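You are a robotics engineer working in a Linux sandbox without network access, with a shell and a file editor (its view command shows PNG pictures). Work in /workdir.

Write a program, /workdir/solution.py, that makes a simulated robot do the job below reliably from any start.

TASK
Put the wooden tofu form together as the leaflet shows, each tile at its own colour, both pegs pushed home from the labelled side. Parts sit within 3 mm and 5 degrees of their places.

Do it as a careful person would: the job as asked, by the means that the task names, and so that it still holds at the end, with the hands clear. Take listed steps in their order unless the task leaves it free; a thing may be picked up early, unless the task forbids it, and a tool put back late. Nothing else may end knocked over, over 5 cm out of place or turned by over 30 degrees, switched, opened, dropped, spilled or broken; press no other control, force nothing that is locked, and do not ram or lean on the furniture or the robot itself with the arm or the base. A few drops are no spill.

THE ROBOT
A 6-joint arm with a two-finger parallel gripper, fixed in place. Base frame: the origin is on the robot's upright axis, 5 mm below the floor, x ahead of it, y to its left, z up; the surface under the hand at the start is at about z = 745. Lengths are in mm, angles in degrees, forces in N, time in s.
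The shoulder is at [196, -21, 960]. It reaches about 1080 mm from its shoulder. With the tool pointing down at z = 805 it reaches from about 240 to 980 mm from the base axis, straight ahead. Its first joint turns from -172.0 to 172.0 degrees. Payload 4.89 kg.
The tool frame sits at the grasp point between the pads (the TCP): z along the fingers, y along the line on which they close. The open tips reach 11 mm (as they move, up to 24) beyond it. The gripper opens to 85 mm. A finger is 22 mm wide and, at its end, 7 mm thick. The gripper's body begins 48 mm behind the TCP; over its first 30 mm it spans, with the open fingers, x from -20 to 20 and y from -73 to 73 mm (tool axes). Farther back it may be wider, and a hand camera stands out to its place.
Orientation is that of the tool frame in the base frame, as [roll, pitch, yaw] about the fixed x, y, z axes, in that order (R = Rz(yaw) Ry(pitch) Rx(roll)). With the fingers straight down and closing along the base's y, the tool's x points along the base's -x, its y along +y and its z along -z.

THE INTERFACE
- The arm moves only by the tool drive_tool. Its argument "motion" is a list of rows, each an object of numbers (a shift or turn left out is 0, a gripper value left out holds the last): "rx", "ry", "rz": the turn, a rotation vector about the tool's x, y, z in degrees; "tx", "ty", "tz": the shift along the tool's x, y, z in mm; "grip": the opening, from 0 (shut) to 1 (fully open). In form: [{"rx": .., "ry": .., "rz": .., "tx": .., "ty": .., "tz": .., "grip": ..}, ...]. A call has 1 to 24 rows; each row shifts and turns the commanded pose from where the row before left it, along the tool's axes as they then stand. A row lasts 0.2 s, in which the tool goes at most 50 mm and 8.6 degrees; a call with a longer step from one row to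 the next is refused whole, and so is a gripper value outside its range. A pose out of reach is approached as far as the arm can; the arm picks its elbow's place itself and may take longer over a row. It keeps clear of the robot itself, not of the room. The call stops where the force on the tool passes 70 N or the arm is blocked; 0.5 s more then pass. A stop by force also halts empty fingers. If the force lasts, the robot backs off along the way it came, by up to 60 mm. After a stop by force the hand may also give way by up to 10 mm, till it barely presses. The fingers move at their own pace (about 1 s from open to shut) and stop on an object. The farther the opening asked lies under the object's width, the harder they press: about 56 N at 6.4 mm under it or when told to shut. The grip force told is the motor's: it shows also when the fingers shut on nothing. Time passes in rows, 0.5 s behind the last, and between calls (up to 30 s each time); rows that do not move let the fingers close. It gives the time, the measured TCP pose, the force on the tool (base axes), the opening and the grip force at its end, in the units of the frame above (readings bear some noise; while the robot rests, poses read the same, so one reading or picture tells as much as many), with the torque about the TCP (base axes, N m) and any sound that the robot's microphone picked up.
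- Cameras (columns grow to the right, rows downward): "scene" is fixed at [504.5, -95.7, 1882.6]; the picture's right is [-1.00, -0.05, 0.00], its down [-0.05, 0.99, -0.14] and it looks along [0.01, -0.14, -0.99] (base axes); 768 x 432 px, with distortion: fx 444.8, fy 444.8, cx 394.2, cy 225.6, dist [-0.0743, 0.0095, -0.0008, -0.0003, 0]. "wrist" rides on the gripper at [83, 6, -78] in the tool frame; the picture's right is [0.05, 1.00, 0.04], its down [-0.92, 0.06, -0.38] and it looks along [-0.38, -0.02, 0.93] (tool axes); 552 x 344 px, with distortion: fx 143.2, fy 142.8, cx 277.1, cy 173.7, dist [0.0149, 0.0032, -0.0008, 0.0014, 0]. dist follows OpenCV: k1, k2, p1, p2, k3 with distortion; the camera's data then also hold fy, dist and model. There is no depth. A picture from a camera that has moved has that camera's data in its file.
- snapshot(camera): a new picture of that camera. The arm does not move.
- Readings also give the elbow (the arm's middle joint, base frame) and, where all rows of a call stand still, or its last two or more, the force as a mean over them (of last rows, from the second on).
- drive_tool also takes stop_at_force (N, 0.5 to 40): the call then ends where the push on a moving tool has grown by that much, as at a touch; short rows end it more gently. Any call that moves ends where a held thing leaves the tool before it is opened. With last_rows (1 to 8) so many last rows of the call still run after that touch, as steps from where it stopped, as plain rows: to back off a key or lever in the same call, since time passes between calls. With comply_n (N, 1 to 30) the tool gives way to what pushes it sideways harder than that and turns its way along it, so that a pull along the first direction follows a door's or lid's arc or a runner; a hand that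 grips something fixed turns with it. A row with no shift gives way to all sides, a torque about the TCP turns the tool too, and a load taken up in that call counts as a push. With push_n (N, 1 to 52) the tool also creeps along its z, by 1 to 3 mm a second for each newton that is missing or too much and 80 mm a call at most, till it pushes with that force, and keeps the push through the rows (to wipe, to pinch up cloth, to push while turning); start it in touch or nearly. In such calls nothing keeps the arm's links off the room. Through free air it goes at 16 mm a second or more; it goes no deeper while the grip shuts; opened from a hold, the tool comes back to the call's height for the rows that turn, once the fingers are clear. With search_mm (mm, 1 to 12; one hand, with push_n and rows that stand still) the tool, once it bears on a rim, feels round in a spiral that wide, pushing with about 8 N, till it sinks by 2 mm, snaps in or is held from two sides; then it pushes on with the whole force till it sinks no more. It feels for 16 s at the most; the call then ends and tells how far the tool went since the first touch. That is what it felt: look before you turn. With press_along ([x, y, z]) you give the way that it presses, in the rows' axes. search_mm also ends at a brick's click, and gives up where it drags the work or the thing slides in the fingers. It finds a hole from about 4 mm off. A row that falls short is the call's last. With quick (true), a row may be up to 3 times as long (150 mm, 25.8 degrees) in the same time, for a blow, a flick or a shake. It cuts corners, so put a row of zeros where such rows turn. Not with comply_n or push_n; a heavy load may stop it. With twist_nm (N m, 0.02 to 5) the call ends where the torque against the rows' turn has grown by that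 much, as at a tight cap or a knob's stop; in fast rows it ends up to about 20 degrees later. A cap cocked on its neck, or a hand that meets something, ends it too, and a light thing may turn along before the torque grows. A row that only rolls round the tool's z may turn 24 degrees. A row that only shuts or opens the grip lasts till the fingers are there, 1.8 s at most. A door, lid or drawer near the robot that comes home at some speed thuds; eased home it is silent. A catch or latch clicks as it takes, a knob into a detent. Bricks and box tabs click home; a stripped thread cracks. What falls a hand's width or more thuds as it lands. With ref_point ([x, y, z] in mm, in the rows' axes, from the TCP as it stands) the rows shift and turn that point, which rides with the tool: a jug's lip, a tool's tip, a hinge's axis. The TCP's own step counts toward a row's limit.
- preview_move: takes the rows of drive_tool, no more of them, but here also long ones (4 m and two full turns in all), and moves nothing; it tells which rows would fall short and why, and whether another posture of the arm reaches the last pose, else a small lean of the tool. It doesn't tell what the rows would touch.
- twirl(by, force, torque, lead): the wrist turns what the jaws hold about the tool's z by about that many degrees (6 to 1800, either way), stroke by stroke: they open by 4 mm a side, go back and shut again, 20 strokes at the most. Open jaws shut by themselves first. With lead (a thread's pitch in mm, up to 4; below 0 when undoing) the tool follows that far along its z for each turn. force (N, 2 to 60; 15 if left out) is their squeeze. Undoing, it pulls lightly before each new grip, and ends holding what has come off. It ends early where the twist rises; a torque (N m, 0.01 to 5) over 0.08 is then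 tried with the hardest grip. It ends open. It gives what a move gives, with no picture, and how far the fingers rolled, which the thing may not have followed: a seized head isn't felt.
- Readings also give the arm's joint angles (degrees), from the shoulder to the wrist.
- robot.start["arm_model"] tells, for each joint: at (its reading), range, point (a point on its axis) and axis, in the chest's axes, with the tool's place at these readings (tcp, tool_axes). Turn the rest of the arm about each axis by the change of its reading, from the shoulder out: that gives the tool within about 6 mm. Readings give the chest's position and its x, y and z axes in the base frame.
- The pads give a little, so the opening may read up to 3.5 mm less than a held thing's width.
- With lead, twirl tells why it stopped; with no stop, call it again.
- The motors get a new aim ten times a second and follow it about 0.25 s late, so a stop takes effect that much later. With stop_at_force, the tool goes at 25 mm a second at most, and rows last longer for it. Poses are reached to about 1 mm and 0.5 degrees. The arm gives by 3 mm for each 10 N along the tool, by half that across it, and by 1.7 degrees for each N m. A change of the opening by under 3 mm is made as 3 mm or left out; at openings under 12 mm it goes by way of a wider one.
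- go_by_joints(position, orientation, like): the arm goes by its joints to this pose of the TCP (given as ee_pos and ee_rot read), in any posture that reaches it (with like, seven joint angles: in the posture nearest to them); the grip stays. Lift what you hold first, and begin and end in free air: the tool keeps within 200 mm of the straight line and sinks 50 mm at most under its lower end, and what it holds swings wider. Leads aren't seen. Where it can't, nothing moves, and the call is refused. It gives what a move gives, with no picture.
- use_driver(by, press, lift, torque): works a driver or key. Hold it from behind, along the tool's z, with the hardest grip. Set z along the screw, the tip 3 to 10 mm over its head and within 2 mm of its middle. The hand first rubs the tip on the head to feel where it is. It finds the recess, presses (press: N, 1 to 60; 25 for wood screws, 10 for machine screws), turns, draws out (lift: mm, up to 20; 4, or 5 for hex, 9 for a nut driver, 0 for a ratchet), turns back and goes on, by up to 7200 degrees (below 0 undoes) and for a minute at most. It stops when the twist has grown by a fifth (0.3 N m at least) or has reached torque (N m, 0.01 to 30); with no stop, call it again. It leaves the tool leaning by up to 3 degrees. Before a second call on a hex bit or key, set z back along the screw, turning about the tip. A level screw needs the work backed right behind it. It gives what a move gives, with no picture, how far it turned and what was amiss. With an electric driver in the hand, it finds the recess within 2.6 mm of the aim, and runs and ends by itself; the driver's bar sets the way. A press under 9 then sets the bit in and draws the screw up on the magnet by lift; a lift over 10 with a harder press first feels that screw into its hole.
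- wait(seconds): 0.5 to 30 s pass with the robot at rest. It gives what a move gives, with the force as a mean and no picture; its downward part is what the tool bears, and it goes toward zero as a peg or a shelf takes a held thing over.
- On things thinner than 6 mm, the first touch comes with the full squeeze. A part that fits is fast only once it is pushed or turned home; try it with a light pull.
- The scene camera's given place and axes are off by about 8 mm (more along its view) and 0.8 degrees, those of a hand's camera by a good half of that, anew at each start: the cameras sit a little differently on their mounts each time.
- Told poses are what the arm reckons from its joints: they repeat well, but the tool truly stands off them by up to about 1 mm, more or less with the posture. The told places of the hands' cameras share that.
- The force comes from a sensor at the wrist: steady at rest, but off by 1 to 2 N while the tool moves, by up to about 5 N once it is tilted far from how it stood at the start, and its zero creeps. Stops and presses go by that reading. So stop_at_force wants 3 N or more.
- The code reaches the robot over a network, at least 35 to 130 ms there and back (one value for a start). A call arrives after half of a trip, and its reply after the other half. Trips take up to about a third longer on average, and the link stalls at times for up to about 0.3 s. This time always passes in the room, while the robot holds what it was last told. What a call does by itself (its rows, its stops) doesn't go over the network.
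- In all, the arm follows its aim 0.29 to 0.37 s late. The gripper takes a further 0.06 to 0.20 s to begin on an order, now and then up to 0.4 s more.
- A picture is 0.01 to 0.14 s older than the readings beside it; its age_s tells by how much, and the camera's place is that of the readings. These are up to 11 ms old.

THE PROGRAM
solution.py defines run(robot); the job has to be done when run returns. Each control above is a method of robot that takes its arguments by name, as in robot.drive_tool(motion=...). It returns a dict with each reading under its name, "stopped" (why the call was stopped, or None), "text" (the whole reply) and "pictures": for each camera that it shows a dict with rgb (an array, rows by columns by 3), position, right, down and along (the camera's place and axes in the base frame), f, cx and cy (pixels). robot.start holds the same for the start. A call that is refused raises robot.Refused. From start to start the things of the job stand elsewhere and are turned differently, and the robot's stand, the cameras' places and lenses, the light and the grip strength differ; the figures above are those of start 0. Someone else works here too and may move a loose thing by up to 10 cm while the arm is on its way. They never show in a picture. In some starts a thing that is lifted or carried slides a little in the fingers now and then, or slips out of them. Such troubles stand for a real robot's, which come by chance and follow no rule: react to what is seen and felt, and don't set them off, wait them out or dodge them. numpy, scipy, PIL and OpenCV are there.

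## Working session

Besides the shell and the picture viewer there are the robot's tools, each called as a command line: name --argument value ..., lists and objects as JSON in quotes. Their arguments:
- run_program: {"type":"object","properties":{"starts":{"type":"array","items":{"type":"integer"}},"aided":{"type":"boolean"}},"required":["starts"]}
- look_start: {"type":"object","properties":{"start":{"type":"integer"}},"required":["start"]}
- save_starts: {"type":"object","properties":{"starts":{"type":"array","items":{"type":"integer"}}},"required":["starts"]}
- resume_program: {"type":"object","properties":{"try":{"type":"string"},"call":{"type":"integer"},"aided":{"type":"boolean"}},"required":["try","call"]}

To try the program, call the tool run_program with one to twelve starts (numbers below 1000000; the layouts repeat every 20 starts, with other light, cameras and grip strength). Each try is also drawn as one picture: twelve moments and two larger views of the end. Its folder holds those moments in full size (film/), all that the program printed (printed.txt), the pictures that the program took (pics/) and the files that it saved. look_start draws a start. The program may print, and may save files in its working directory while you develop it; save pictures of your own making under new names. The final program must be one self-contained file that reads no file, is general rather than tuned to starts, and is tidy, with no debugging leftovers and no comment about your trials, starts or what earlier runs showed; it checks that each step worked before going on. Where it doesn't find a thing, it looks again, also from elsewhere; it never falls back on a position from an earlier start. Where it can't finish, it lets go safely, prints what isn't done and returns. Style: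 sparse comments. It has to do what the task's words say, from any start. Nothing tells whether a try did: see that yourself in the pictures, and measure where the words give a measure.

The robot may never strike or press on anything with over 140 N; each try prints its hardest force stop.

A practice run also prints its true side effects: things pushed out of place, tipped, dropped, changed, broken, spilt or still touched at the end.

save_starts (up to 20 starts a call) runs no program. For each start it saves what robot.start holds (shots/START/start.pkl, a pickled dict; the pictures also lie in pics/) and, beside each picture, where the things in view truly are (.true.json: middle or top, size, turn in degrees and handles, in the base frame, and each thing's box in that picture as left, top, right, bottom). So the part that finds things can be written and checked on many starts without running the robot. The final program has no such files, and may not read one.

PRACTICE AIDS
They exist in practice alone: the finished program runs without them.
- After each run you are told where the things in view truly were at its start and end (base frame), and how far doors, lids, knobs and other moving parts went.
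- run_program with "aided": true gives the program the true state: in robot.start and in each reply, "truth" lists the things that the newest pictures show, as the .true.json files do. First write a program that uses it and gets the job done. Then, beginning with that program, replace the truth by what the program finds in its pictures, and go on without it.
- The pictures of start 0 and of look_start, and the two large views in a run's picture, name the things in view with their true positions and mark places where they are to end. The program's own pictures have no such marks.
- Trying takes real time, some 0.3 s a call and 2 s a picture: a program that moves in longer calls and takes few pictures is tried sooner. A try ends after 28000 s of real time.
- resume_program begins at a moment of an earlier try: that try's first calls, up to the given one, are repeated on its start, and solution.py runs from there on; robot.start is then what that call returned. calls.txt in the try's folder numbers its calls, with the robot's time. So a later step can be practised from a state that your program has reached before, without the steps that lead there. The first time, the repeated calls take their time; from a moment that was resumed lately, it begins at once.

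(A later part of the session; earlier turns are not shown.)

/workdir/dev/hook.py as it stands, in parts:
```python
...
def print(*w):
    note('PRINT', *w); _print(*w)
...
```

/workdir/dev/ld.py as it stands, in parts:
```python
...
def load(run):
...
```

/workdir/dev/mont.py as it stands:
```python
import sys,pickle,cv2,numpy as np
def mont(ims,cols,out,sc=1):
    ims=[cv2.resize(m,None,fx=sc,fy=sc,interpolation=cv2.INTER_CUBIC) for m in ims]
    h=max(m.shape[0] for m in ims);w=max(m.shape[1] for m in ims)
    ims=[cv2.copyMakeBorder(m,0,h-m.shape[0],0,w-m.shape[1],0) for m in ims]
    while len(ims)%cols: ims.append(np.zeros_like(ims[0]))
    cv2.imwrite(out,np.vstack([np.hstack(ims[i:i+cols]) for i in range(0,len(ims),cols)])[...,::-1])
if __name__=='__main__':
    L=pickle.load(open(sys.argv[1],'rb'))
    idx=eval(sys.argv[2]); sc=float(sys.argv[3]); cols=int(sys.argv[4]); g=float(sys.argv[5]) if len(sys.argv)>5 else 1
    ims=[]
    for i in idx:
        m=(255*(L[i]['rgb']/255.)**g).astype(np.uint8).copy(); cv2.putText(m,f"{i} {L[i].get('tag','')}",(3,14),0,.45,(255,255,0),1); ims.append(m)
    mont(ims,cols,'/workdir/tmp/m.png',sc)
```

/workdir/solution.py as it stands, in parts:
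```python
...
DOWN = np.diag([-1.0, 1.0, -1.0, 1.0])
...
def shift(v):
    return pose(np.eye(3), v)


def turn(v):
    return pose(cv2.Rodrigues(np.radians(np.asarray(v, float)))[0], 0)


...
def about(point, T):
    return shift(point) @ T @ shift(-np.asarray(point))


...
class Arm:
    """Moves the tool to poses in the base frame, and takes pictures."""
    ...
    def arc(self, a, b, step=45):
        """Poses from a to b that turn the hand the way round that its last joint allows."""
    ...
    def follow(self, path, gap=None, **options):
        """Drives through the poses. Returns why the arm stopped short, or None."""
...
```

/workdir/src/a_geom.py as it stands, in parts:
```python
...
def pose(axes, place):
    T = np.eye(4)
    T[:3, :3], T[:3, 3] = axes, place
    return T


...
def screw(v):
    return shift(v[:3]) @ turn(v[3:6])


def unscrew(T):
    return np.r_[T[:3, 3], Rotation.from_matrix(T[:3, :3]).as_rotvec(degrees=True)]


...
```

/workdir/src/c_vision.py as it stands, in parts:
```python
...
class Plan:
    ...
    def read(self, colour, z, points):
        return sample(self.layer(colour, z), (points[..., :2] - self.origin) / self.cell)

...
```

View /workdir/tmp/o.png

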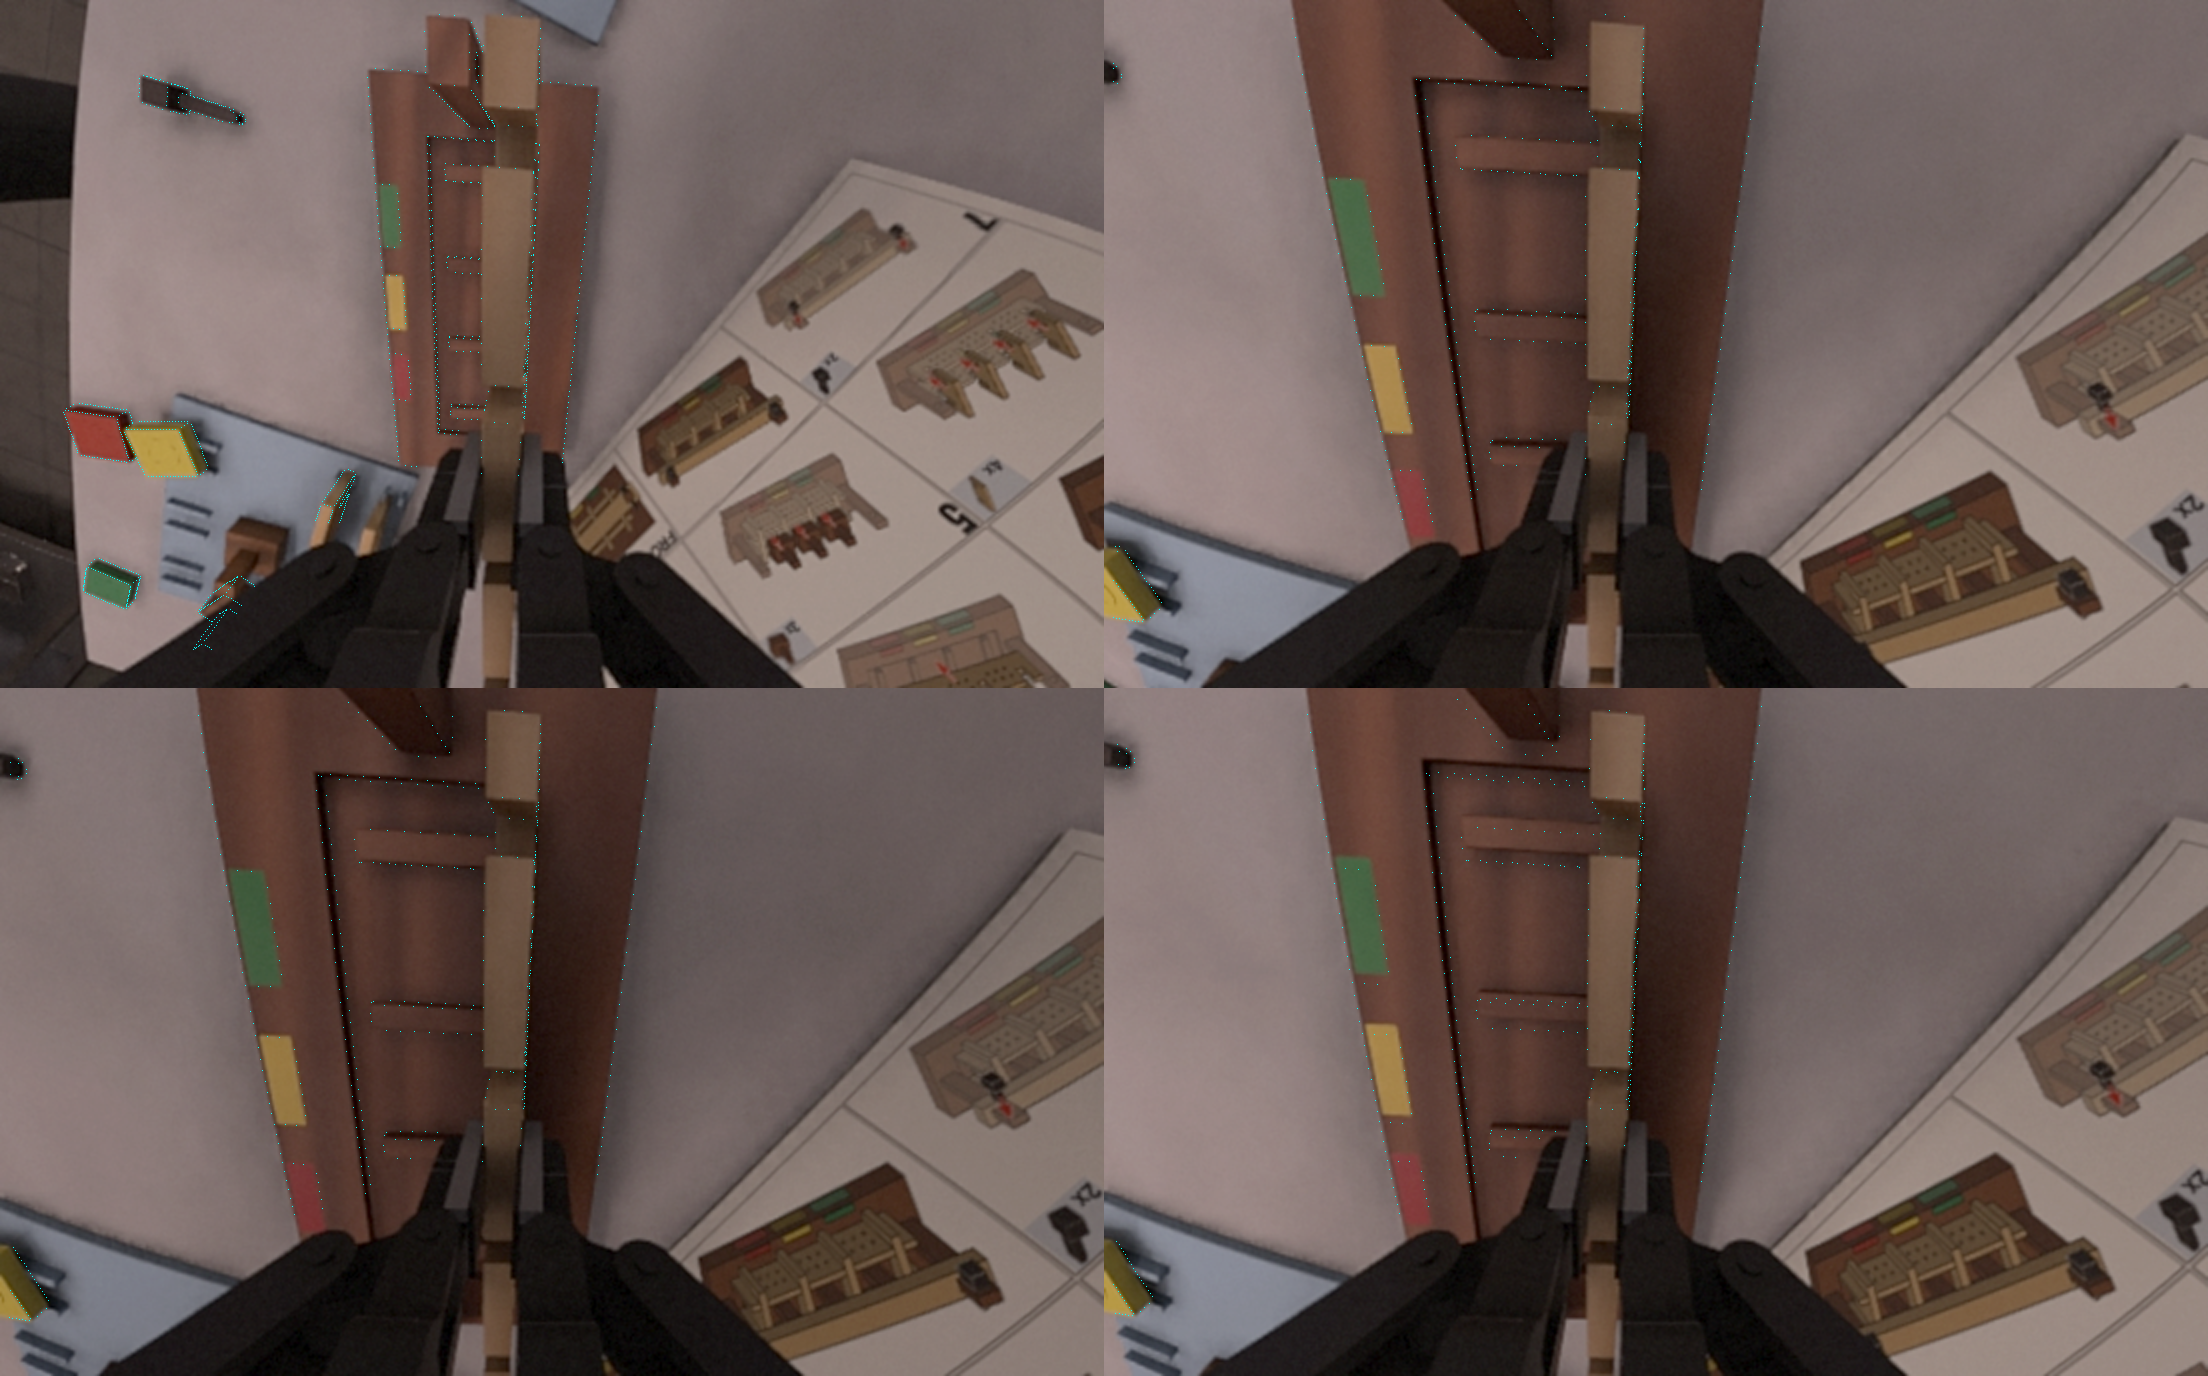

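```bash
cd /workdir
cat > tmp/exp.py <<'E'

def run(robot):
    import pickle
    arm=Arm(robot)
    T=shift([560,-300,900])@turn(Z*-100)@DOWN
    arm.follow(arm.arc(arm.aim,T))
    L=[]
    def d(tag,rows,**k):
        r=robot.drive_tool(motion=rows,**k);L.append((tag,rows,r['ee_pos'],r['ee_rot'],r['joint angles'],r['clock']))
    for key,s in (('tx',.25),('ty',.25),('rz',.12),('ry',.12)):
        for sign in (1,-1):
            for i in range(8): d(key,[{key:s*sign},{},{}])
    for key,s in (('tx',.25),('ty',.25),('rz',.12)):
        for sign in (1,-1):
            for i in range(8): d(key+'+z',[{key:s*sign,'tz':1.0},{},{}])
    for i in range(8): d('z',[{'tz':1.0}])
    for i in range(8): d('zs',[{'tz':1.0},{},{}],stop_at_force=4)
    for i in range(4): d('0',[{}])
    pickle.dump(L,open('log.pkl','wb'))
E
cat src/[a-d]_*.py tmp/exp.py > solution.py
```

```text
(no output)
```

run_program --starts '[4]'

```text
start 4: the program ran to its end; ended at 171 s after 133 calls; force stops 0; side effects: none; picture: runs/009_start4/film.png
truly, at the start (base frame, mm): mould base middle [605.0, -369.0, 812.0], turned -112.0 degrees; mould side middle [813.0, -111.0, 781.0], turned 48.0 degrees; mould side middle [777.0, -79.0, 781.0], turned 48.0 degrees; green pattern tile middle [105.0, -534.0, 755.0], turned 40.0 degrees; press block middle [479.0, -593.0, 777.0], turned -151.0 degrees; yellow pattern tile middle [308.0, -401.0, 770.0], turned 163.0 degrees; press block middle [314.0, -522.0, 784.0], turned 141.0 degrees; red pattern tile middle [241.0, -374.0, 755.0], turned 153.0 degrees; press block middle [243.0, -590.0, 784.0], turned 108.0 degrees; cross board middle [425.0, -548.0, 778.0], turned 52.0 degrees; cross board middle [403.0, -512.0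, 778.0], turned 48.0 degrees; cross board middle [344.0, -642.0, 778.0], turned 48.0 degrees; cross board middle [311.0, -612.0, 778.0], turned 48.0 degrees; press bar middle [708.0, -29.0, 764.0], turned -124.0 degrees; locking peg middle [675.0, 74.0, 757.0], turned 173.0 degrees; locking peg middle [476.0, -189.0, 757.0], turned -126.0 degrees
truly, at the end (base frame, mm): mould base middle [605.0, -369.0, 812.0], turned -112.0 degrees; mould side middle [813.0, -111.0, 781.0], turned 48.0 degrees; mould side middle [777.0, -79.0, 781.0], turned 48.0 degrees; green pattern tile middle [105.0, -534.0, 755.0], turned 40.0 degrees; press block middle [479.0, -593.0, 777.0], turned -151.0 degrees; yellow pattern tile middle [308.0, -401.0, 770.0], turned 163.0 degrees; press block middle [314.0, -522.0, 784.0], turned 141.0 degrees; red pattern tile middle [241.0, -374.0, 755.0], turned 153.0 degrees; press block middle [243.0, -590.0, 784.0], turned 108.0 degrees; cross board middle [425.0, -548.0, 778.0], turned 52.0 degrees; cross board middle [403.0, -512.0, 778.0], turned 48.0 degrees; cross board middle [344.0, -642.0, 778.0], turned 48.0 degrees; cross board middle [311.0, -612.0, 778.0], turned 48.0 degrees; press bar middle [708.0, -29.0, 764.0], turned -124.0 degrees; locking peg middle [675.0, 74.0, 757.0], turned 173.0 degrees; locking peg middle [476.0, -189.0, 757.0], turned -126.0 degrees
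```

```bash
cd /workdir && cat > tmp/an.py <<'E'
exec(open('dev/ld.py').read().split("if __name__")[0])
L=pickle.load(open('runs/009_start4/log.pkl','rb'))
A=shift([560,-300,900])@turn(Z*-100)@DOWN;A0=A
for tag,rows,p,r,j,c in L:
    for w in rows: A=A@screw(np.array([w.get(k,0) for k in ('tx','ty','tz','rx','ry','rz')],float))
    T=pose(Rotation.from_euler('xyz',r,degrees=True).as_matrix(),p)
    f=lambda v:' '.join(f'{x:5.1f}' for x in v)
    print(f'{tag:5s}',f(unscrew(inv(A0)@A)[[0,1,4,5]]),'| err',f(unscrew(inv(A)@T)),'|',f(np.delete(np.array(j)-L[0][4],2)))
E
python3 tmp/an.py
```

```text
tx      0.3   0.0   0.0   0.0 | err  -0.2  -0.4   0.8   0.1   0.2  -0.2 |   0.0   0.0   0.0   0.0   0.0   0.0
tx      0.5   0.0   0.0   0.0 | err  -0.5  -0.4   0.8   0.1   0.2  -0.2 |   0.0   0.0   0.0   0.0   0.0   0.0
tx      0.8   0.0   0.0   0.0 | err  -0.7  -0.4   0.8   0.1   0.2  -0.2 |   0.0   0.0   0.0   0.0   0.0   0.0
tx      1.0   0.0   0.0   0.0 | err  -0.1  -0.3   0.7   0.1   0.2  -0.2 |   0.1   0.0   0.0   0.1   0.0   0.1
tx      1.3   0.0   0.0   0.0 | err  -0.4  -0.3   0.7   0.1   0.2  -0.2 |   0.1   0.0   0.0   0.1   0.0   0.1
tx      1.5   0.0   0.0   0.0 | err  -0.6  -0.3   0.7   0.1   0.2  -0.2 |   0.1   0.0   0.0   0.1   0.0   0.1
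tx      1.8   0.0   0.0   0.0 | err  -0.9  -0.3   0.7   0.1   0.2  -0.2 |   0.1   0.0   0.0   0.1   0.0   0.1
tx      2.0   0.0   0.0   0.0 | err  -1.1  -0.3   0.7   0.1   0.2  -0.2 |   0.1   0.0   0.0   0.1   0.0   0.1
tx      1.8   0.0   0.0   0.0 | err  -0.9  -0.3   0.7   0.1   0.2  -0.2 |   0.1   0.0   0.0   0.1   0.0   0.1
tx      1.5   0.0   0.0   0.0 | err  -0.6  -0.3   0.7   0.1   0.2  -0.2 |   0.1   0.0   0.0   0.1   0.0   0.1
tx      1.3   0.0   0.0   0.0 | err  -0.4  -0.3   0.7   0.1   0.2  -0.2 |   0.1   0.0   0.0   0.1   0.0   0.1
tx      1.0   0.0   0.0   0.0 | err  -0.1  -0.3   0.7   0.1   0.2  -0.2 |   0.1   0.0   0.0   0.1   0.0   0.1
tx      0.8   0.0   0.0   0.0 | err   0.1  -0.3   0.7   0.1   0.2  -0.2 |   0.1   0.0   0.0   0.1   0.0   0.1
tx      0.5   0.0   0.0   0.0 | err  -0.6  -0.2   0.8   0.1   0.2  -0.2 |   0.0   0.0   0.0   0.1   0.0   0.0
tx      0.3   0.0   0.0   0.0 | err  -0.4  -0.2   0.8   0.1   0.2  -0.2 |   0.0   0.0   0.0   0.1   0.0   0.0
tx      0.0   0.0   0.0   0.0 | err  -0.1  -0.2   0.8   0.1   0.2  -0.2 |   0.0   0.0   0.0   0.1   0.0   0.0
ty     -0.0   0.3   0.0   0.0 | err  -0.1  -0.4   0.8   0.1   0.2  -0.2 |   0.0   0.0   0.0   0.1   0.0   0.0
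ty     -0.0   0.5   0.0   0.0 | err  -0.4   0.2   0.7   0.1   0.2  -0.2 |   0.0   0.1  -0.2   0.0   0.0   0.0
ty     -0.0   0.8   0.0   0.0 | err  -0.5  -0.1   0.7   0.1   0.2  -0.2 |   0.0   0.1  -0.2   0.0   0.0   0.0
ty     -0.0   1.0   0.0   0.0 | err  -0.5  -0.3   0.7   0.1   0.2  -0.2 |   0.0   0.1  -0.2   0.0   0.0   0.0
ty     -0.0   1.3   0.0   0.0 | err  -0.5  -0.6   0.7   0.1   0.2  -0.2 |   0.0   0.1  -0.2   0.0   0.0   0.0
ty     -0.0   1.5   0.0   0.0 | err  -0.5  -0.8   0.7   0.1   0.2  -0.2 |   0.0   0.1  -0.2   0.0   0.0   0.0
ty     -0.0   1.8   0.0   0.0 | err  -0.5  -1.1   0.7   0.1   0.2  -0.2 |   0.0   0.1  -0.2   0.0   0.0   0.0
ty     -0.0   2.0   0.0   0.0 | err  -0.7  -0.3   0.7   0.1   0.2  -0.2 |   0.0   0.2  -0.3  -0.1   0.0   0.1
ty     -0.0   1.8   0.0   0.0 | err  -0.7  -0.1   0.7   0.1   0.2  -0.2 |   0.0   0.2  -0.3  -0.1   0.0   0.1
ty     -0.0   1.5   0.0   0.0 | err  -0.7   0.2   0.7   0.1   0.2  -0.2 |   0.0   0.2  -0.3  -0.1   0.0   0.1
ty     -0.0   1.3   0.0   0.0 | err  -0.5  -0.7   0.7   0.1   0.2  -0.2 |   0.0   0.1  -0.2   0.0   0.0   0.0
ty     -0.0   1.0   0.0   0.0 | err  -0.5  -0.4   0.7   0.1   0.2  -0.2 |   0.0   0.1  -0.2   0.0   0.0   0.0
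ty     -0.0   0.8   0.0   0.0 | err  -0.5  -0.2   0.7   0.1   0.2  -0.2 |   0.0   0.1  -0.2   0.0   0.0   0.0
ty     -0.0   0.5   0.0   0.0 | err  -0.5   0.1   0.7   0.1   0.2  -0.2 |   0.0   0.1  -0.2   0.0   0.0   0.0
ty     -0.0   0.3   0.0   0.0 | err  -0.5   0.3   0.7   0.1   0.2  -0.2 |   0.0   0.1  -0.2   0.0   0.0   0.0
ty      0.0   0.0   0.0   0.0 | err  -0.3  -0.5   1.0   0.1   0.2  -0.2 |   0.0   0.0   0.0   0.1   0.0   0.0
rz      0.0   0.0   0.0   0.1 | err  -0.3  -0.5   1.0   0.1   0.2  -0.3 |   0.0   0.0   0.0   0.1   0.0   0.0
rz      0.0   0.0   0.0   0.2 | err  -0.3  -0.5   1.0   0.1   0.2   0.1 |   0.0   0.0   0.0   0.1   0.0   0.5
rz      0.0   0.0   0.0   0.4 | err  -0.3  -0.5   1.0   0.1   0.2  -0.1 |   0.0   0.0   0.0   0.1   0.0   0.5
rz      0.0   0.0   0.0   0.5 | err  -0.3  -0.5   1.0   0.1   0.2  -0.2 |   0.0   0.0   0.0   0.1   0.0   0.5
rz      0.0   0.0   0.0   0.6 | err  -0.3  -0.5   1.0   0.1   0.2  -0.3 |   0.0   0.0   0.0   0.1   0.0   0.5
rz      0.0   0.0   0.0   0.7 | err  -0.3  -0.5   1.0   0.1   0.2   0.1 |   0.0   0.0   0.0   0.1   0.0   1.0
rz      0.0   0.0   0.0   0.8 | err  -0.3  -0.5   1.0   0.1   0.2  -0.0 |   0.0   0.0   0.0   0.1   0.0   1.0
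rz      0.0   0.0   0.0   1.0 | err  -0.3  -0.5   1.0   0.1   0.2  -0.2 |   0.0   0.0   0.0   0.1   0.0   1.0
rz      0.0   0.0   0.0   0.8 | err  -0.3  -0.5   1.0   0.1   0.2  -0.0 |   0.0   0.0   0.0   0.1   0.0   1.0
rz      0.0   0.0   0.0   0.7 | err  -0.3  -0.5   1.0   0.1   0.2   0.1 |   0.0   0.0   0.0   0.1   0.0   1.0
rz      0.0   0.0   0.0   0.6 | err  -0.3  -0.5   1.0   0.1   0.2   0.2 |   0.0   0.0   0.0   0.1   0.0   1.0
rz      0.0   0.0   0.0   0.5 | err  -0.3  -0.5   1.0   0.1   0.2  -0.2 |   0.0   0.0   0.0   0.1   0.0   0.5
rz      0.0   0.0   0.0   0.4 | err  -0.3  -0.5   1.0   0.1   0.2  -0.1 |   0.0   0.0   0.0   0.1   0.0   0.5
rz      0.0   0.0   0.0   0.2 | err  -0.3  -0.5   1.0   0.1   0.2   0.1 |   0.0   0.0   0.0   0.1   0.0   0.5
rz      0.0   0.0   0.0   0.1 | err  -0.3  -0.5   1.0   0.1   0.2   0.2 |   0.0   0.0   0.0   0.1   0.0   0.5
rz      0.0   0.0   0.0   0.0 | err  -0.3  -0.5   1.1   0.1   0.2  -0.2 |   0.0   0.0   0.0   0.1   0.0   0.0
ry      0.0   0.0   0.1   0.0 | err  -0.3  -0.5   1.0   0.1   0.1  -0.2 |   0.0   0.0   0.0   0.1   0.0   0.0
ry      0.0   0.0   0.2   0.0 | err  -0.3  -0.5   1.0   0.1  -0.0  -0.2 |   0.0   0.0   0.0   0.1   0.0   0.0
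ry      0.0   0.0   0.4   0.0 | err  -0.3  -0.5   1.1   0.1  -0.2  -0.2 |   0.0   0.0   0.0   0.1   0.0   0.0
ry      0.0   0.0   0.5   0.0 | err  -0.3  -0.5   1.0   0.1  -0.3  -0.2 |   0.0   0.0   0.0   0.1   0.0   0.0
ry      0.0   0.0   0.6   0.0 | err  -0.4  -0.4   1.0  -0.1   0.1  -0.2 |  -0.2   0.0   0.0  -0.1  -0.5  -0.2
ry      0.0   0.0   0.7   0.0 | err  -0.4  -0.4   1.0  -0.1  -0.0  -0.2 |  -0.2   0.0   0.0  -0.1  -0.5  -0.2
ry      0.0   0.0   0.8   0.0 | err  -0.4  -0.4   1.0  -0.1  -0.1  -0.2 |  -0.2   0.0   0.0  -0.1  -0.5  -0.2
ry      0.0   0.0   1.0   0.0 | err  -0.4  -0.4   1.1  -0.1  -0.3  -0.2 |  -0.2   0.0   0.0  -0.1  -0.5  -0.2
ry      0.0   0.0   0.8   0.0 | err  -0.4  -0.4   1.0  -0.1  -0.1  -0.2 |  -0.2   0.0   0.0  -0.1  -0.5  -0.2
ry      0.0   0.0   0.7   0.0 | err  -0.4  -0.4   1.0  -0.1  -0.0  -0.2 |  -0.2   0.0   0.0  -0.1  -0.5  -0.2
ry      0.0   0.0   0.6   0.0 | err  -0.4  -0.4   1.1  -0.1   0.1  -0.2 |  -0.2   0.0   0.0  -0.1  -0.5  -0.2
ry      0.0   0.0   0.5   0.0 | err  -0.4  -0.4   1.0  -0.1   0.2  -0.2 |  -0.2   0.0   0.0  -0.1  -0.5  -0.2
ry      0.0   0.0   0.4   0.0 | err  -0.3  -0.5   1.0   0.1  -0.2  -0.2 |   0.0   0.0   0.0   0.1   0.0   0.0
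ry      0.0   0.0   0.2   0.0 | err  -0.3  -0.5   1.0   0.1  -0.0  -0.2 |   0.0   0.0   0.0   0.1   0.0   0.0
ry      0.0   0.0   0.1   0.0 | err  -0.3  -0.5   1.0   0.1   0.1  -0.2 |   0.0   0.0   0.0   0.1   0.0   0.0
ry      0.0   0.0  -0.0   0.0 | err  -0.3  -0.5   1.0   0.1   0.2  -0.2 |   0.0   0.0   0.0   0.1   0.0   0.0
tx+z    0.3   0.0  -0.0   0.0 | err  -0.3  -0.2   0.8   0.1   0.2  -0.2 |   0.0   0.1   0.1   0.2   0.0   0.0
tx+z    0.5   0.0  -0.0   0.0 | err  -0.7  -0.2   0.8   0.1   0.2  -0.2 |   0.0   0.2   0.1   0.3   0.0   0.0
tx+z    0.8   0.0  -0.0   0.0 | err  -0.8  -0.4   0.8   0.1   0.2  -0.2 |   0.0   0.2   0.2   0.5   0.0   0.0
tx+z    1.0   0.0  -0.0   0.0 | err  -0.3  -0.1   0.6   0.1   0.2  -0.2 |   0.0   0.3   0.3   0.6   0.0   0.1
tx+z    1.3   0.0  -0.0   0.0 | err  -0.9   0.0   0.5   0.1   0.2  -0.2 |   0.0   0.4   0.3   0.7   0.0   0.1
tx+z    1.5   0.0  -0.0   0.0 | err  -1.0  -0.2   0.5   0.1   0.2  -0.2 |   0.1   0.5   0.4   0.9   0.0   0.1
tx+z    1.8   0.0  -0.0   0.0 | err  -1.2   0.2   0.6   0.1   0.2  -0.2 |   0.1   0.5   0.5   1.0   0.0   0.1
tx+z    2.0   0.0  -0.0   0.0 | err  -0.3   0.2   0.4   0.1   0.2  -0.2 |   0.1   0.6   0.5   1.2   0.0   0.2
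tx+z    1.8   0.0  -0.0   0.0 | err  -1.3   0.0   0.4   0.1   0.2  -0.2 |   0.1   0.7   0.6   1.3   0.0   0.1
tx+z    1.5   0.0  -0.0   0.0 | err  -1.0  -0.1   0.5   0.1   0.2  -0.2 |   0.1   0.8   0.6   1.4   0.0   0.1
tx+z    1.3   0.0  -0.0   0.0 | err  -0.4  -0.0   0.6   0.1   0.2  -0.2 |   0.1   0.9   0.7   1.6   0.0   0.1
tx+z    1.0   0.0  -0.0   0.0 | err  -0.4   0.1   0.5   0.1   0.2  -0.2 |   0.1   0.9   0.8   1.7   0.0   0.1
tx+z    0.8   0.0  -0.0   0.0 | err  -0.0  -0.0   0.7   0.1   0.2  -0.2 |   0.1   1.0   0.8   1.9   0.0   0.1
tx+z    0.5   0.0  -0.0   0.0 | err  -0.7  -0.3   0.6   0.1   0.2  -0.2 |   0.0   1.1   0.9   2.0   0.0   0.0
tx+z    0.3   0.0  -0.0   0.0 | err  -0.4  -0.3   0.4   0.1   0.2  -0.2 |   0.0   1.2   0.9   2.1   0.0   0.0
tx+z    0.0   0.0  -0.0   0.0 | err  -0.2  -0.2   0.4   0.1   0.2  -0.2 |   0.0   1.3   1.0   2.3   0.0   0.0
ty+z   -0.0   0.3  -0.0   0.0 | err  -0.1  -0.4   0.6   0.1   0.2  -0.2 |   0.0   1.3   1.0   2.4   0.0   0.0
ty+z   -0.0   0.5  -0.0   0.0 | err  -0.5   0.1   0.3   0.1   0.2  -0.2 |   0.0   1.5   0.9   2.5   0.0   0.0
ty+z   -0.0   0.8  -0.0   0.0 | err  -0.5  -0.1   0.3   0.1   0.2  -0.2 |   0.0   1.6   1.0   2.6   0.0   0.0
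ty+z   -0.0   1.0  -0.0   0.0 | err  -0.4  -0.4   0.4   0.1   0.2  -0.2 |   0.0   1.7   1.1   2.8   0.0   0.0
ty+z   -0.0   1.3  -0.0   0.0 | err  -0.5  -0.6   0.5   0.1   0.2  -0.2 |   0.0   1.8   1.1   2.9   0.0   0.0
ty+z   -0.0   1.5  -0.0   0.0 | err  -0.6  -0.9   0.5   0.1   0.2  -0.2 |   0.0   1.9   1.2   3.1   0.0   0.0
ty+z   -0.0   1.8  -0.0   0.0 | err  -0.8  -0.2   0.6   0.1   0.2  -0.2 |   0.0   2.1   1.1   3.2   0.0   0.1
ty+z   -0.0   2.0  -0.0   0.0 | err  -0.7  -0.4   0.5   0.1   0.2  -0.2 |   0.0   2.2   1.1   3.3   0.0   0.1
ty+z   -0.0   1.8  -0.0   0.0 | err  -0.8  -0.3   0.9   0.1   0.2  -0.2 |   0.0   2.2   1.2   3.4   0.0   0.1
ty+z   -0.0   1.5  -0.0   0.0 | err  -0.6  -1.0   0.4   0.1   0.2  -0.2 |   0.0   2.2   1.4   3.6   0.0   0.0
ty+z   -0.0   1.3  -0.0   0.0 | err  -0.4  -0.6   0.5   0.1   0.2  -0.2 |   0.0   2.3   1.5   3.8   0.0   0.0
ty+z   -0.0   1.0  -0.0   0.0 | err  -0.4  -0.4   0.6   0.1   0.2  -0.2 |   0.0   2.4   1.5   3.9   0.0   0.0
ty+z   -0.0   0.8  -0.0   0.0 | err  -0.4  -0.3   0.5   0.1   0.2  -0.2 |   0.0   2.5   1.6   4.1   0.0   0.0
ty+z   -0.0   0.5  -0.0   0.0 | err  -0.4   0.1   0.3   0.1   0.2  -0.2 |   0.0   2.6   1.6   4.2   0.0   0.0
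ty+z   -0.0   0.3  -0.0   0.0 | err  -0.3   0.3   0.5   0.1   0.2  -0.2 |   0.0   2.6   1.7   4.3   0.0   0.0
ty+z    0.0   0.0  -0.0   0.0 | err   0.0  -0.4   0.4   0.1   0.2  -0.2 |   0.0   2.6   1.9   4.5   0.0   0.0
rz+z    0.0   0.0  -0.0   0.1 | err  -0.0  -0.1   0.4   0.1   0.2  -0.3 |   0.0   2.7   2.0   4.7   0.0   0.0
rz+z    0.0   0.0  -0.0   0.2 | err  -0.0  -0.2   0.5   0.1   0.2   0.1 |   0.0   2.8   2.0   4.8   0.0   0.5
rz+z    0.0   0.0  -0.0   0.4 | err  -0.1  -0.4   0.5   0.1   0.2  -0.1 |   0.0   2.9   2.1   5.0   0.0   0.5
rz+z    0.0   0.0  -0.0   0.5 | err   0.1  -0.2   0.3   0.1   0.2  -0.2 |   0.0   3.0   2.1   5.1   0.0   0.5
rz+z    0.0   0.0  -0.0   0.6 | err   0.0  -0.3   0.3   0.1   0.2  -0.3 |   0.0   3.0   2.2   5.2   0.0   0.5
rz+z    0.0   0.0  -0.0   0.7 | err  -0.1  -0.6   0.5   0.1   0.2   0.1 |   0.0   3.1   2.2   5.4   0.0   1.0
rz+z    0.0   0.0  -0.0   0.8 | err   0.1  -0.2   0.4   0.1   0.2  -0.0 |   0.0   3.2   2.3   5.5   0.0   1.0
rz+z    0.0   0.0  -0.0   1.0 | err  -0.2  -0.4   0.0   0.1   0.2  -0.2 |   0.0   3.3   2.3   5.6   0.0   1.0
rz+z    0.0   0.0  -0.0   0.8 | err   0.2  -0.1   0.1   0.1   0.2  -0.0 |   0.0   3.4   2.4   5.8   0.0   1.0
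rz+z    0.0   0.0  -0.0   0.7 | err  -0.1  -0.1   0.0   0.1   0.2   0.1 |   0.0   3.5   2.4   5.9   0.0   1.0
rz+z    0.0   0.0  -0.0   0.6 | err  -0.1  -0.3   0.1   0.1   0.2   0.2 |   0.0   3.6   2.4   6.1   0.0   1.0
rz+z    0.0   0.0  -0.0   0.5 | err  -0.2  -0.3   0.4   0.1   0.2  -0.2 |   0.0   3.7   2.5   6.2   0.0   0.5
rz+z    0.0   0.0  -0.0   0.4 | err   0.0  -0.3   0.3   0.1   0.2  -0.1 |   0.0   3.8   2.5   6.3   0.0   0.5
rz+z    0.0   0.0  -0.0   0.2 | err   0.0  -0.3   0.2   0.1   0.2   0.1 |   0.0   3.9   2.6   6.5   0.0   0.5
rz+z    0.0   0.0  -0.0   0.1 | err  -0.1  -0.3   0.3   0.1   0.2   0.2 |   0.0   3.9   2.6   6.6   0.0   0.5
rz+z    0.0   0.0  -0.0   0.0 | err  -0.1  -0.3   0.4   0.1   0.2  -0.2 |   0.0   4.0   2.7   6.8   0.0   0.0
z       0.0   0.0  -0.0   0.0 | err   0.1  -0.2   0.1   0.1   0.2  -0.2 |   0.0   4.1   2.7   6.9   0.0   0.0
z       0.0   0.0  -0.0   0.0 | err   0.0  -0.3   0.3   0.1   0.2  -0.2 |   0.0   4.2   2.8   7.0   0.0   0.0
z       0.0   0.0  -0.0   0.0 | err   0.1  -0.1   0.3   0.1   0.2  -0.2 |   0.0   4.3   2.8   7.2   0.0   0.0
z       0.0   0.0  -0.0   0.0 | err   0.2  -0.3   0.3   0.1   0.2  -0.2 |   0.0   4.4   2.9   7.3   0.0   0.0
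z       0.0   0.0  -0.0   0.0 | err   0.1  -0.0   0.3   0.1   0.2  -0.2 |   0.0   4.5   2.9   7.5   0.0   0.0
z       0.0   0.0  -0.0   0.0 | err  -0.1  -0.5   0.4   0.1   0.2  -0.2 |   0.0   4.6   3.0   7.6   0.0   0.0
z       0.0   0.0  -0.0   0.0 | err   0.1  -0.2   0.4   0.1   0.2  -0.2 |   0.0   4.7   3.0   7.8   0.0   0.0
z       0.0   0.0  -0.0   0.0 | err   0.2  -0.5   0.3   0.1   0.2  -0.2 |   0.0   4.8   3.1   7.9   0.0   0.0
zs      0.0   0.0  -0.0   0.0 | err   0.1  -0.4   0.4   0.1   0.2  -0.2 |   0.0   4.9   3.2   8.1   0.0   0.0
zs      0.0   0.0  -0.0   0.0 | err   0.3  -0.2   0.2   0.1   0.2  -0.2 |   0.0   5.0   3.2   8.2   0.0   0.0
zs      0.0   0.0  -0.0   0.0 | err   0.2  -0.3   0.3   0.1   0.2  -0.2 |   0.0   5.1   3.2   8.3   0.0   0.0
zs      0.0   0.0  -0.0   0.0 | err   0.0  -0.4   0.5   0.1   0.2  -0.2 |   0.0   5.2   3.3   8.5   0.0   0.0
zs      0.0   0.0  -0.0   0.0 | err   0.2  -0.2   0.4   0.1   0.2  -0.2 |   0.0   5.2   3.3   8.6   0.0   0.0
zs      0.0   0.0  -0.0   0.0 | err   0.1  -0.3   0.3   0.1   0.2  -0.2 |   0.0   5.3   3.4   8.7   0.0   0.0
zs      0.0   0.0  -0.0   0.0 | err   0.1  -0.3   0.5   0.1   0.2  -0.2 |   0.0   5.4   3.4   8.9   0.0   0.0
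zs      0.0   0.0  -0.0   0.0 | err   0.1  -0.4   0.3   0.1   0.2  -0.2 |   0.0   5.5   3.5   9.0   0.0   0.0
0       0.0   0.0  -0.0   0.0 | err   0.1  -0.4   0.2   0.1   0.2  -0.2 |   0.0   5.5   3.5   9.0   0.0   0.0
0       0.0   0.0  -0.0   0.0 | err   0.1  -0.4   0.2   0.1   0.2  -0.2 |   0.0   5.5   3.5   9.0   0.0   0.0
0       0.0   0.0  -0.0   0.0 | err   0.1  -0.4   0.2   0.1   0.2  -0.2 |   0.0   5.5   3.5   9.0   0.0   0.0
0       0.0   0.0  -0.0   0.0 | err   0.1  -0.4   0.2   0.1   0.2  -0.2 |   0.0   5.5   3.5   9.0   0.0   0.0
```

```bash
cd /workdir
cat > tmp/exp.py <<'E'

def run(robot):
    import pickle
    arm=Arm(robot)
    T=shift([500,150,950])@turn(Z*-50)@DOWN
    arm.follow(arm.arc(arm.aim,shift([560,-300,950])@turn(Z*-50)@DOWN),quick=False)
    arm.follow(arm.arc(arm.aim,T),quick=False)
    L=[];A=[T]
    def log(tag,r): L.append((tag,A[0],r['ee_pos'],r['ee_rot'],r['joint angles'],r['clock']))
    def d(tag,v,**k):
        B=shift(v[:3])@about(A[0][:3,3],turn(v[3:]))@A[0]
        rows=[dict(zip(("tx", "ty", "tz", "rx", "ry", "rz"), unscrew(inv(A[0]) @ B).tolist())),{}];A[0]=B
        log(tag,robot.drive_tool(motion=rows,**k))
    E=np.eye(6)
    for s in (1,-1):
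        for i in range(22): d('x',E[0]*.15*s)
    for i in range(8): d('quick',E[0]*.15+E[5]*.08,quick=True)
    for i in range(8): d('comply',E[0]*.15+E[5]*.08,comply_n=25)
    for i in range(10): d('rx',E[3]*.15)
    for i in range(7):
        A[0]=shift([.2*i,.13*i,.3*i])@T@turn([.1*i,0,-.1*i])
        try: log('joints',robot.go_by_joints(position=A[0][:3,3].tolist(),orientation=Rotation.from_matrix(A[0][:3,:3]).as_euler('xyz',degrees=True).tolist()))
        except robot.Refused as e: print(e)
        d('after',-E[2]*5)
    pickle.dump(L,open('log.pkl','wb'))
E
cat src/[a-d]_*.py tmp/exp.py > solution.py
cat > tmp/an.py <<'E'
exec(open('dev/ld.py').read().split("if __name__")[0])
L=pickle.load(open(glob.glob(f'runs/{sys.argv[1]}*/log.pkl')[0],'rb'))
A0=shift([500,150,950])@turn(Z*-50)@DOWN
rel=lambda T:np.r_[T[:3,3]-A0[:3,3],unscrew(T@inv(A0))[3:]]
for tag,A,p,r,j,c in L:
    T=pose(Rotation.from_euler('xyz',r,degrees=True).as_matrix(),p)
    f=lambda v,n=1:' '.join(f'{x:.{n}f}' for x in v)
    print(f'{tag:5s}',f(rel(A),2),'|',f(rel(T)),'|',c)
E
```

```text
(no output)
```

run_program --starts '[4]' --aided true

```text
start 4: the program ran to its end; ended at 98 s after 86 calls; force stops 0; side effects: none; picture: runs/010_start4/film.png
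truly, at the start (base frame, mm): mould base middle [605.0, -369.0, 812.0], turned -112.0 degrees; mould side middle [813.0, -111.0, 781.0], turned 48.0 degrees; mould side middle [777.0, -79.0, 781.0], turned 48.0 degrees; green pattern tile middle [105.0, -534.0, 755.0], turned 40.0 degrees; press block middle [479.0, -593.0, 777.0], turned -151.0 degrees; yellow pattern tile middle [308.0, -401.0, 770.0], turned 163.0 degrees; press block middle [314.0, -522.0, 784.0], turned 141.0 degrees; red pattern tile middle [241.0, -374.0, 755.0], turned 153.0 degrees; press block middle [243.0, -590.0, 784.0], turned 108.0 degrees; cross board middle [425.0, -548.0, 778.0], turned 52.0 degrees; cross board middle [403.0, -512.0, 778.0], turned 48.0 degrees; cross board middle [344.0, -642.0, 778.0], turned 48.0 degrees; cross board middle [311.0, -612.0, 778.0], turned 48.0 degrees; press bar middle [708.0, -29.0, 764.0], turned -124.0 degrees; locking peg middle [675.0, 74.0, 757.0], turned 173.0 degrees; locking peg middle [476.0, -189.0, 757.0], turned -126.0 degrees
truly, at the end (base frame, mm): mould base middle [605.0, -369.0, 812.0], turned -112.0 degrees; mould side middle [813.0, -111.0, 781.0], turned 48.0 degrees; mould side middle [777.0, -79.0, 781.0], turned 48.0 degrees; green pattern tile middle [105.0, -534.0, 755.0], turned 40.0 degrees; press block middle [479.0, -593.0, 777.0], turned -151.0 degrees; yellow pattern tile middle [308.0, -401.0, 770.0], turned 163.0 degrees; press block middle [314.0, -522.0, 784.0], turned 141.0 degrees; red pattern tile middle [241.0, -374.0, 755.0], turned 153.0 degrees; press block middle [243.0, -590.0, 784.0], turned 108.0 degrees; cross board middle [425.0, -548.0, 778.0], turned 52.0 degrees; cross board middle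 [403.0, -512.0, 778.0], turned 48.0 degrees; cross board middle [344.0, -642.0, 778.0], turned 48.0 degrees; cross board middle [311.0, -612.0, 778.0], turned 48.0 degrees; press bar middle [708.0, -29.0, 764.0], turned -124.0 degrees; locking peg middle [675.0, 74.0, 757.0], turned 173.0 degrees; locking peg middle [476.0, -189.0, 757.0], turned -126.0 degrees
```

```bash
cd /workdir && python3 tmp/an.py 010 | sed 's/-0.00/0/g; s/0\.00/0/g'
```

```text
x     0.15 0 0 0 0 0 | 0.7 -0.9 -0.1 0.1 0.1 0.1 | 6.9
x     0.30 0 0 0 0 0 | 0.7 -0.9 -0.1 0.1 0.1 0.1 | 8.0
x     0.45 0 0 0 0 0 | 0.7 -0.9 -0.1 0.1 0.1 0.1 | 9.1
x     0.60 0 0 0 0 0 | 0.7 -0.9 -0.1 0.1 0.1 0.1 | 10.2
x     0.75 0 0 0 0 0 | 0.7 -0.9 -0.1 0.1 0.1 0.1 | 11.3
x     0.90 0 0 0 0 0 | 0.7 -0.9 -0.1 0.1 0.1 0.1 | 12.4
x     1.05 0 0 0 0 0 | 1.5 -1.3 -0.2 0.1 0.1 0.1 | 13.5
x     1.20 0 0 0 0 0 | 1.5 -1.3 -0.2 0.1 0.1 0.1 | 14.6
x     1.35 0 0 0 0 0 | 1.5 -1.3 -0.2 0.1 0.1 0.1 | 15.7
x     1.50 0 0 0 0 0 | 1.5 -1.3 -0.2 0.1 0.1 0.1 | 16.8
x     1.65 0 0 0 0 0 | 1.7 -0.4 -0.3 0.1 0.1 0.1 | 17.9
x     1.80 0 0 0 0 0 | 1.8 -0.4 -0.3 0.1 0.1 0.1 | 19.1
x     1.95 0 0 0 0 0 | 1.8 -0.4 -0.3 0.1 0.1 0.1 | 20.2
x     2.10 0 0 0 0 0 | 2.9 -0.6 0.1 0.1 0.1 0.1 | 21.3
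x     2.25 0 0 0 0 0 | 2.9 -0.5 0.2 0.1 0.1 0.1 | 22.4
x     2.40 0 0 0 0 0 | 2.8 -0.5 0.1 0.1 0.1 0.1 | 23.5
x     2.55 0 0 0 0 0 | 2.9 -0.5 0.1 0.1 0.1 0.1 | 24.6
x     2.70 0 0 0 0 0 | 2.9 -0.5 0.2 0.1 0.1 0.1 | 25.7
x     2.85 0 0 0 0 0 | 2.8 -0.5 0.1 0.1 0.1 0.1 | 26.8
x     3.00 0 0 0 0 0 | 2.9 -0.5 0.2 0.1 0.1 0.1 | 27.9
x     3.15 0 0 0 0 0 | 2.8 -0.5 0.1 0.1 0.1 0.1 | 29.0
x     3.30 0 0 0 0 0 | 3.6 -1.1 -0.2 0.1 0.1 0.1 | 30.1
x     3.15 0 0 0 0 0 | 3.6 -1.1 -0.1 0.1 0.1 0.1 | 31.2
x     3.00 0 0 0 0 0 | 3.5 -1.1 -0.1 0.1 0.1 0.1 | 32.3
x     2.85 0 0 0 0 0 | 3.0 -0.9 -0.1 0.1 0.1 0.1 | 33.4
x     2.70 0 0 0 0 0 | 3.0 -0.9 -0.1 0.1 0.1 0.1 | 34.5
x     2.55 0 0 0 0 0 | 2.9 -0.9 -0.1 0.1 0.1 0.1 | 35.6
x     2.40 0 0 0 0 0 | 2.9 -0.9 -0.1 0.1 0.1 0.1 | 36.8
x     2.25 0 0 0 0 0 | 3.0 -0.9 -0.1 0.1 0.1 0.1 | 37.9
x     2.10 0 0 0 0 0 | 3.0 -0.9 -0.1 0.1 0.1 0.1 | 39.0
x     1.95 0 0 0 0 0 | 3.0 -0.9 -0.1 0.1 0.1 0.1 | 40.1
x     1.80 0 0 0 0 0 | 3.0 -0.9 -0.1 0.1 0.1 0.1 | 41.2
x     1.65 0 0 0 0 0 | 2.0 -0.3 -0.1 0.1 0.1 0.1 | 42.3
x     1.50 0 0 0 0 0 | 2.0 -0.3 -0.1 0.1 0.1 0.1 | 43.4
x     1.35 0 0 0 0 0 | 2.0 -0.3 -0.1 0.1 0.1 0.1 | 44.6
x     1.20 0 0 0 0 0 | 2.0 -0.3 -0.1 0.1 0.1 0.1 | 45.8
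x     1.05 0 0 0 0 0 | 1.5 -1.2 -0.1 0.1 -0.0 0.1 | 46.9
x     0.90 0 0 0 0 0 | 1.5 -1.2 -0.1 0.1 0.1 0.1 | 48.0
x     0.75 0 0 0 0 0 | 1.5 -1.1 -0.1 0.1 0.1 0.1 | 49.1
x     0.60 0 0 0 0 0 | 0.3 -0.8 0.0 0.1 0.1 0.1 | 50.2
x     0.45 0 0 0 0 0 | 0.4 -0.8 0.0 0.1 0.1 0.1 | 51.3
x     0.30 0 0 0 0 0 | 0.4 -0.8 0.0 0.1 0.1 0.1 | 52.4
x     0.15 0 0 0 0 0 | 0.4 -0.8 0.0 0.1 0.1 0.1 | 53.5
x     0 0 0 0 0 0 | 0.4 -0.8 0.0 0.1 0.1 0.1 | 54.6
quick 0.15 0 0 0 0 0.08 | 0.3 -0.8 0.0 0.1 0.1 0.1 | 55.7
quick 0.30 0 0 0 0 0.16 | 0.3 -0.8 0.0 0.1 0.1 0.1 | 56.8
quick 0.45 0 0 0 0 0.24 | 0.3 -0.8 0.0 0.1 0.1 0.1 | 57.9
quick 0.60 0 0 0 0 0.32 | 0.3 -0.8 0.0 0.1 0.1 0.1 | 59.0
quick 0.75 0 0 0 0 0.40 | 0.3 -0.8 0.0 0.1 0.1 0.1 | 60.1
quick 0.90 0 0 0 0 0.48 | 0.3 -0.8 0.0 0.1 0.1 0.6 | 61.2
quick 1.05 0 0 0 0 0.56 | 1.6 -1.2 0.0 0.1 0.1 0.6 | 62.3
quick 1.20 0 0 0 0 0.64 | 1.5 -1.2 0.1 0.1 0.1 0.6 | 63.4
comply 1.35 0 0 0 0 0.72 | 1.6 -1.2 0.1 0.1 0.1 0.6 | 64.5
comply 1.50 0 0 0 0 0.80 | 1.5 -1.2 0.1 0.1 0.1 0.6 | 65.6
comply 1.65 0 0 0 0 0.88 | 1.6 -1.2 0.1 0.1 0.1 0.6 | 66.7
comply 1.80 0 0 0 0 0.96 | 1.9 -0.1 0.0 0.1 0.1 1.1 | 67.8
comply 1.95 0 0 0 0 1.04 | 1.9 -0.1 0.0 0.1 0.1 1.1 | 69.0
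comply 2.10 0 0 0 0 1.12 | 1.9 -0.1 0.0 0.1 -0.0 1.1 | 70.0
comply 2.25 0 0 0 0 1.20 | 2.9 -0.8 -0.1 0.1 0.1 1.1 | 71.2
comply 2.40 0 0 0 0 1.28 | 2.9 -0.8 -0.1 0.1 0.1 1.1 | 72.3
rx    2.40 0 0 0.15 0 1.28 | 2.9 -0.8 -0.1 0.1 -0.0 1.1 | 73.4
rx    2.40 0 0 0.30 0 1.28 | 2.9 -0.8 -0.1 0.1 -0.0 1.1 | 74.5
rx    2.40 0 0 0.45 -0.01 1.28 | 2.9 -0.8 -0.1 0.1 0.1 1.1 | 75.6
rx    2.40 0 0 0.60 -0.01 1.28 | 2.9 -0.9 -0.1 0.5 -0.2 1.1 | 76.7
rx    2.40 0 0 0.75 -0.01 1.28 | 2.9 -0.8 -0.1 0.5 -0.2 1.1 | 77.8
rx    2.40 0 0 0.90 -0.01 1.28 | 2.9 -0.8 -0.1 0.5 -0.2 1.1 | 78.9
rx    2.40 0 0 1.05 -0.01 1.28 | 3.0 -1.2 0.0 1.1 -0.1 1.1 | 80.0
rx    2.40 0 0 1.20 -0.01 1.28 | 2.9 -1.1 -0.1 1.1 -0.1 1.1 | 81.1
rx    2.40 0 0 1.35 -0.02 1.28 | 2.9 -1.1 -0.1 1.1 -0.1 1.1 | 82.2
rx    2.40 0 0 1.50 -0.02 1.28 | 2.9 -1.1 -0.1 1.1 -0.1 1.1 | 83.4
joints 0 0 0 0 0 0 | -0.5 0.0 0.1 -0.0 -0.1 0.1 | 84.4
after 0 0 -5.00 0 0 0 | -0.6 -0.4 -5.2 0.1 -0.1 0.1 | 85.5
joints 0.20 0.13 0.30 -0.06 0.08 0.10 | -0.3 0.0 0.1 -0.0 -0.1 0.1 | 86.5
after 0.20 0.13 -4.70 -0.06 0.08 0.10 | -0.1 -0.2 -4.2 -0.0 -0.1 0.1 | 87.7
joints 0.40 0.26 0.60 -0.13 0.15 0.20 | 0.6 0.4 1.1 -0.0 -0.1 0.1 | 88.6
after 0.40 0.26 -4.40 -0.13 0.15 0.20 | 0.6 0.5 -4.1 -0.0 -0.1 0.1 | 89.7
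joints 0.60 0.39 0.90 -0.19 0.23 0.30 | 0.4 0.3 1.2 -0.0 -0.1 0.1 | 90.6
after 0.60 0.39 -4.10 -0.19 0.23 0.30 | 0.4 0.5 -4.1 -0.0 -0.1 0.1 | 91.7
joints 0.80 0.52 1.20 -0.26 0.31 0.40 | 0.5 0.5 1.2 -0.5 0.1 0.6 | 92.7
after 0.80 0.52 -3.80 -0.26 0.31 0.40 | 0.9 0.6 -4.0 -0.5 0.1 0.6 | 93.8
joints 1.00 0.65 1.50 -0.32 0.38 0.50 | 0.5 0.5 0.9 -0.5 0.1 0.6 | 94.7
after 1.00 0.65 -3.50 -0.32 0.38 0.50 | 1.1 0.5 -3.4 -0.5 0.1 0.6 | 95.8
joints 1.20 0.78 1.80 -0.39 0.46 0.60 | 0.8 0.7 1.8 -0.2 0.6 0.6 | 96.8
after 1.20 0.78 -3.20 -0.39 0.46 0.60 | 1.1 0.6 -3.5 -0.2 0.6 0.6 | 97.9
```

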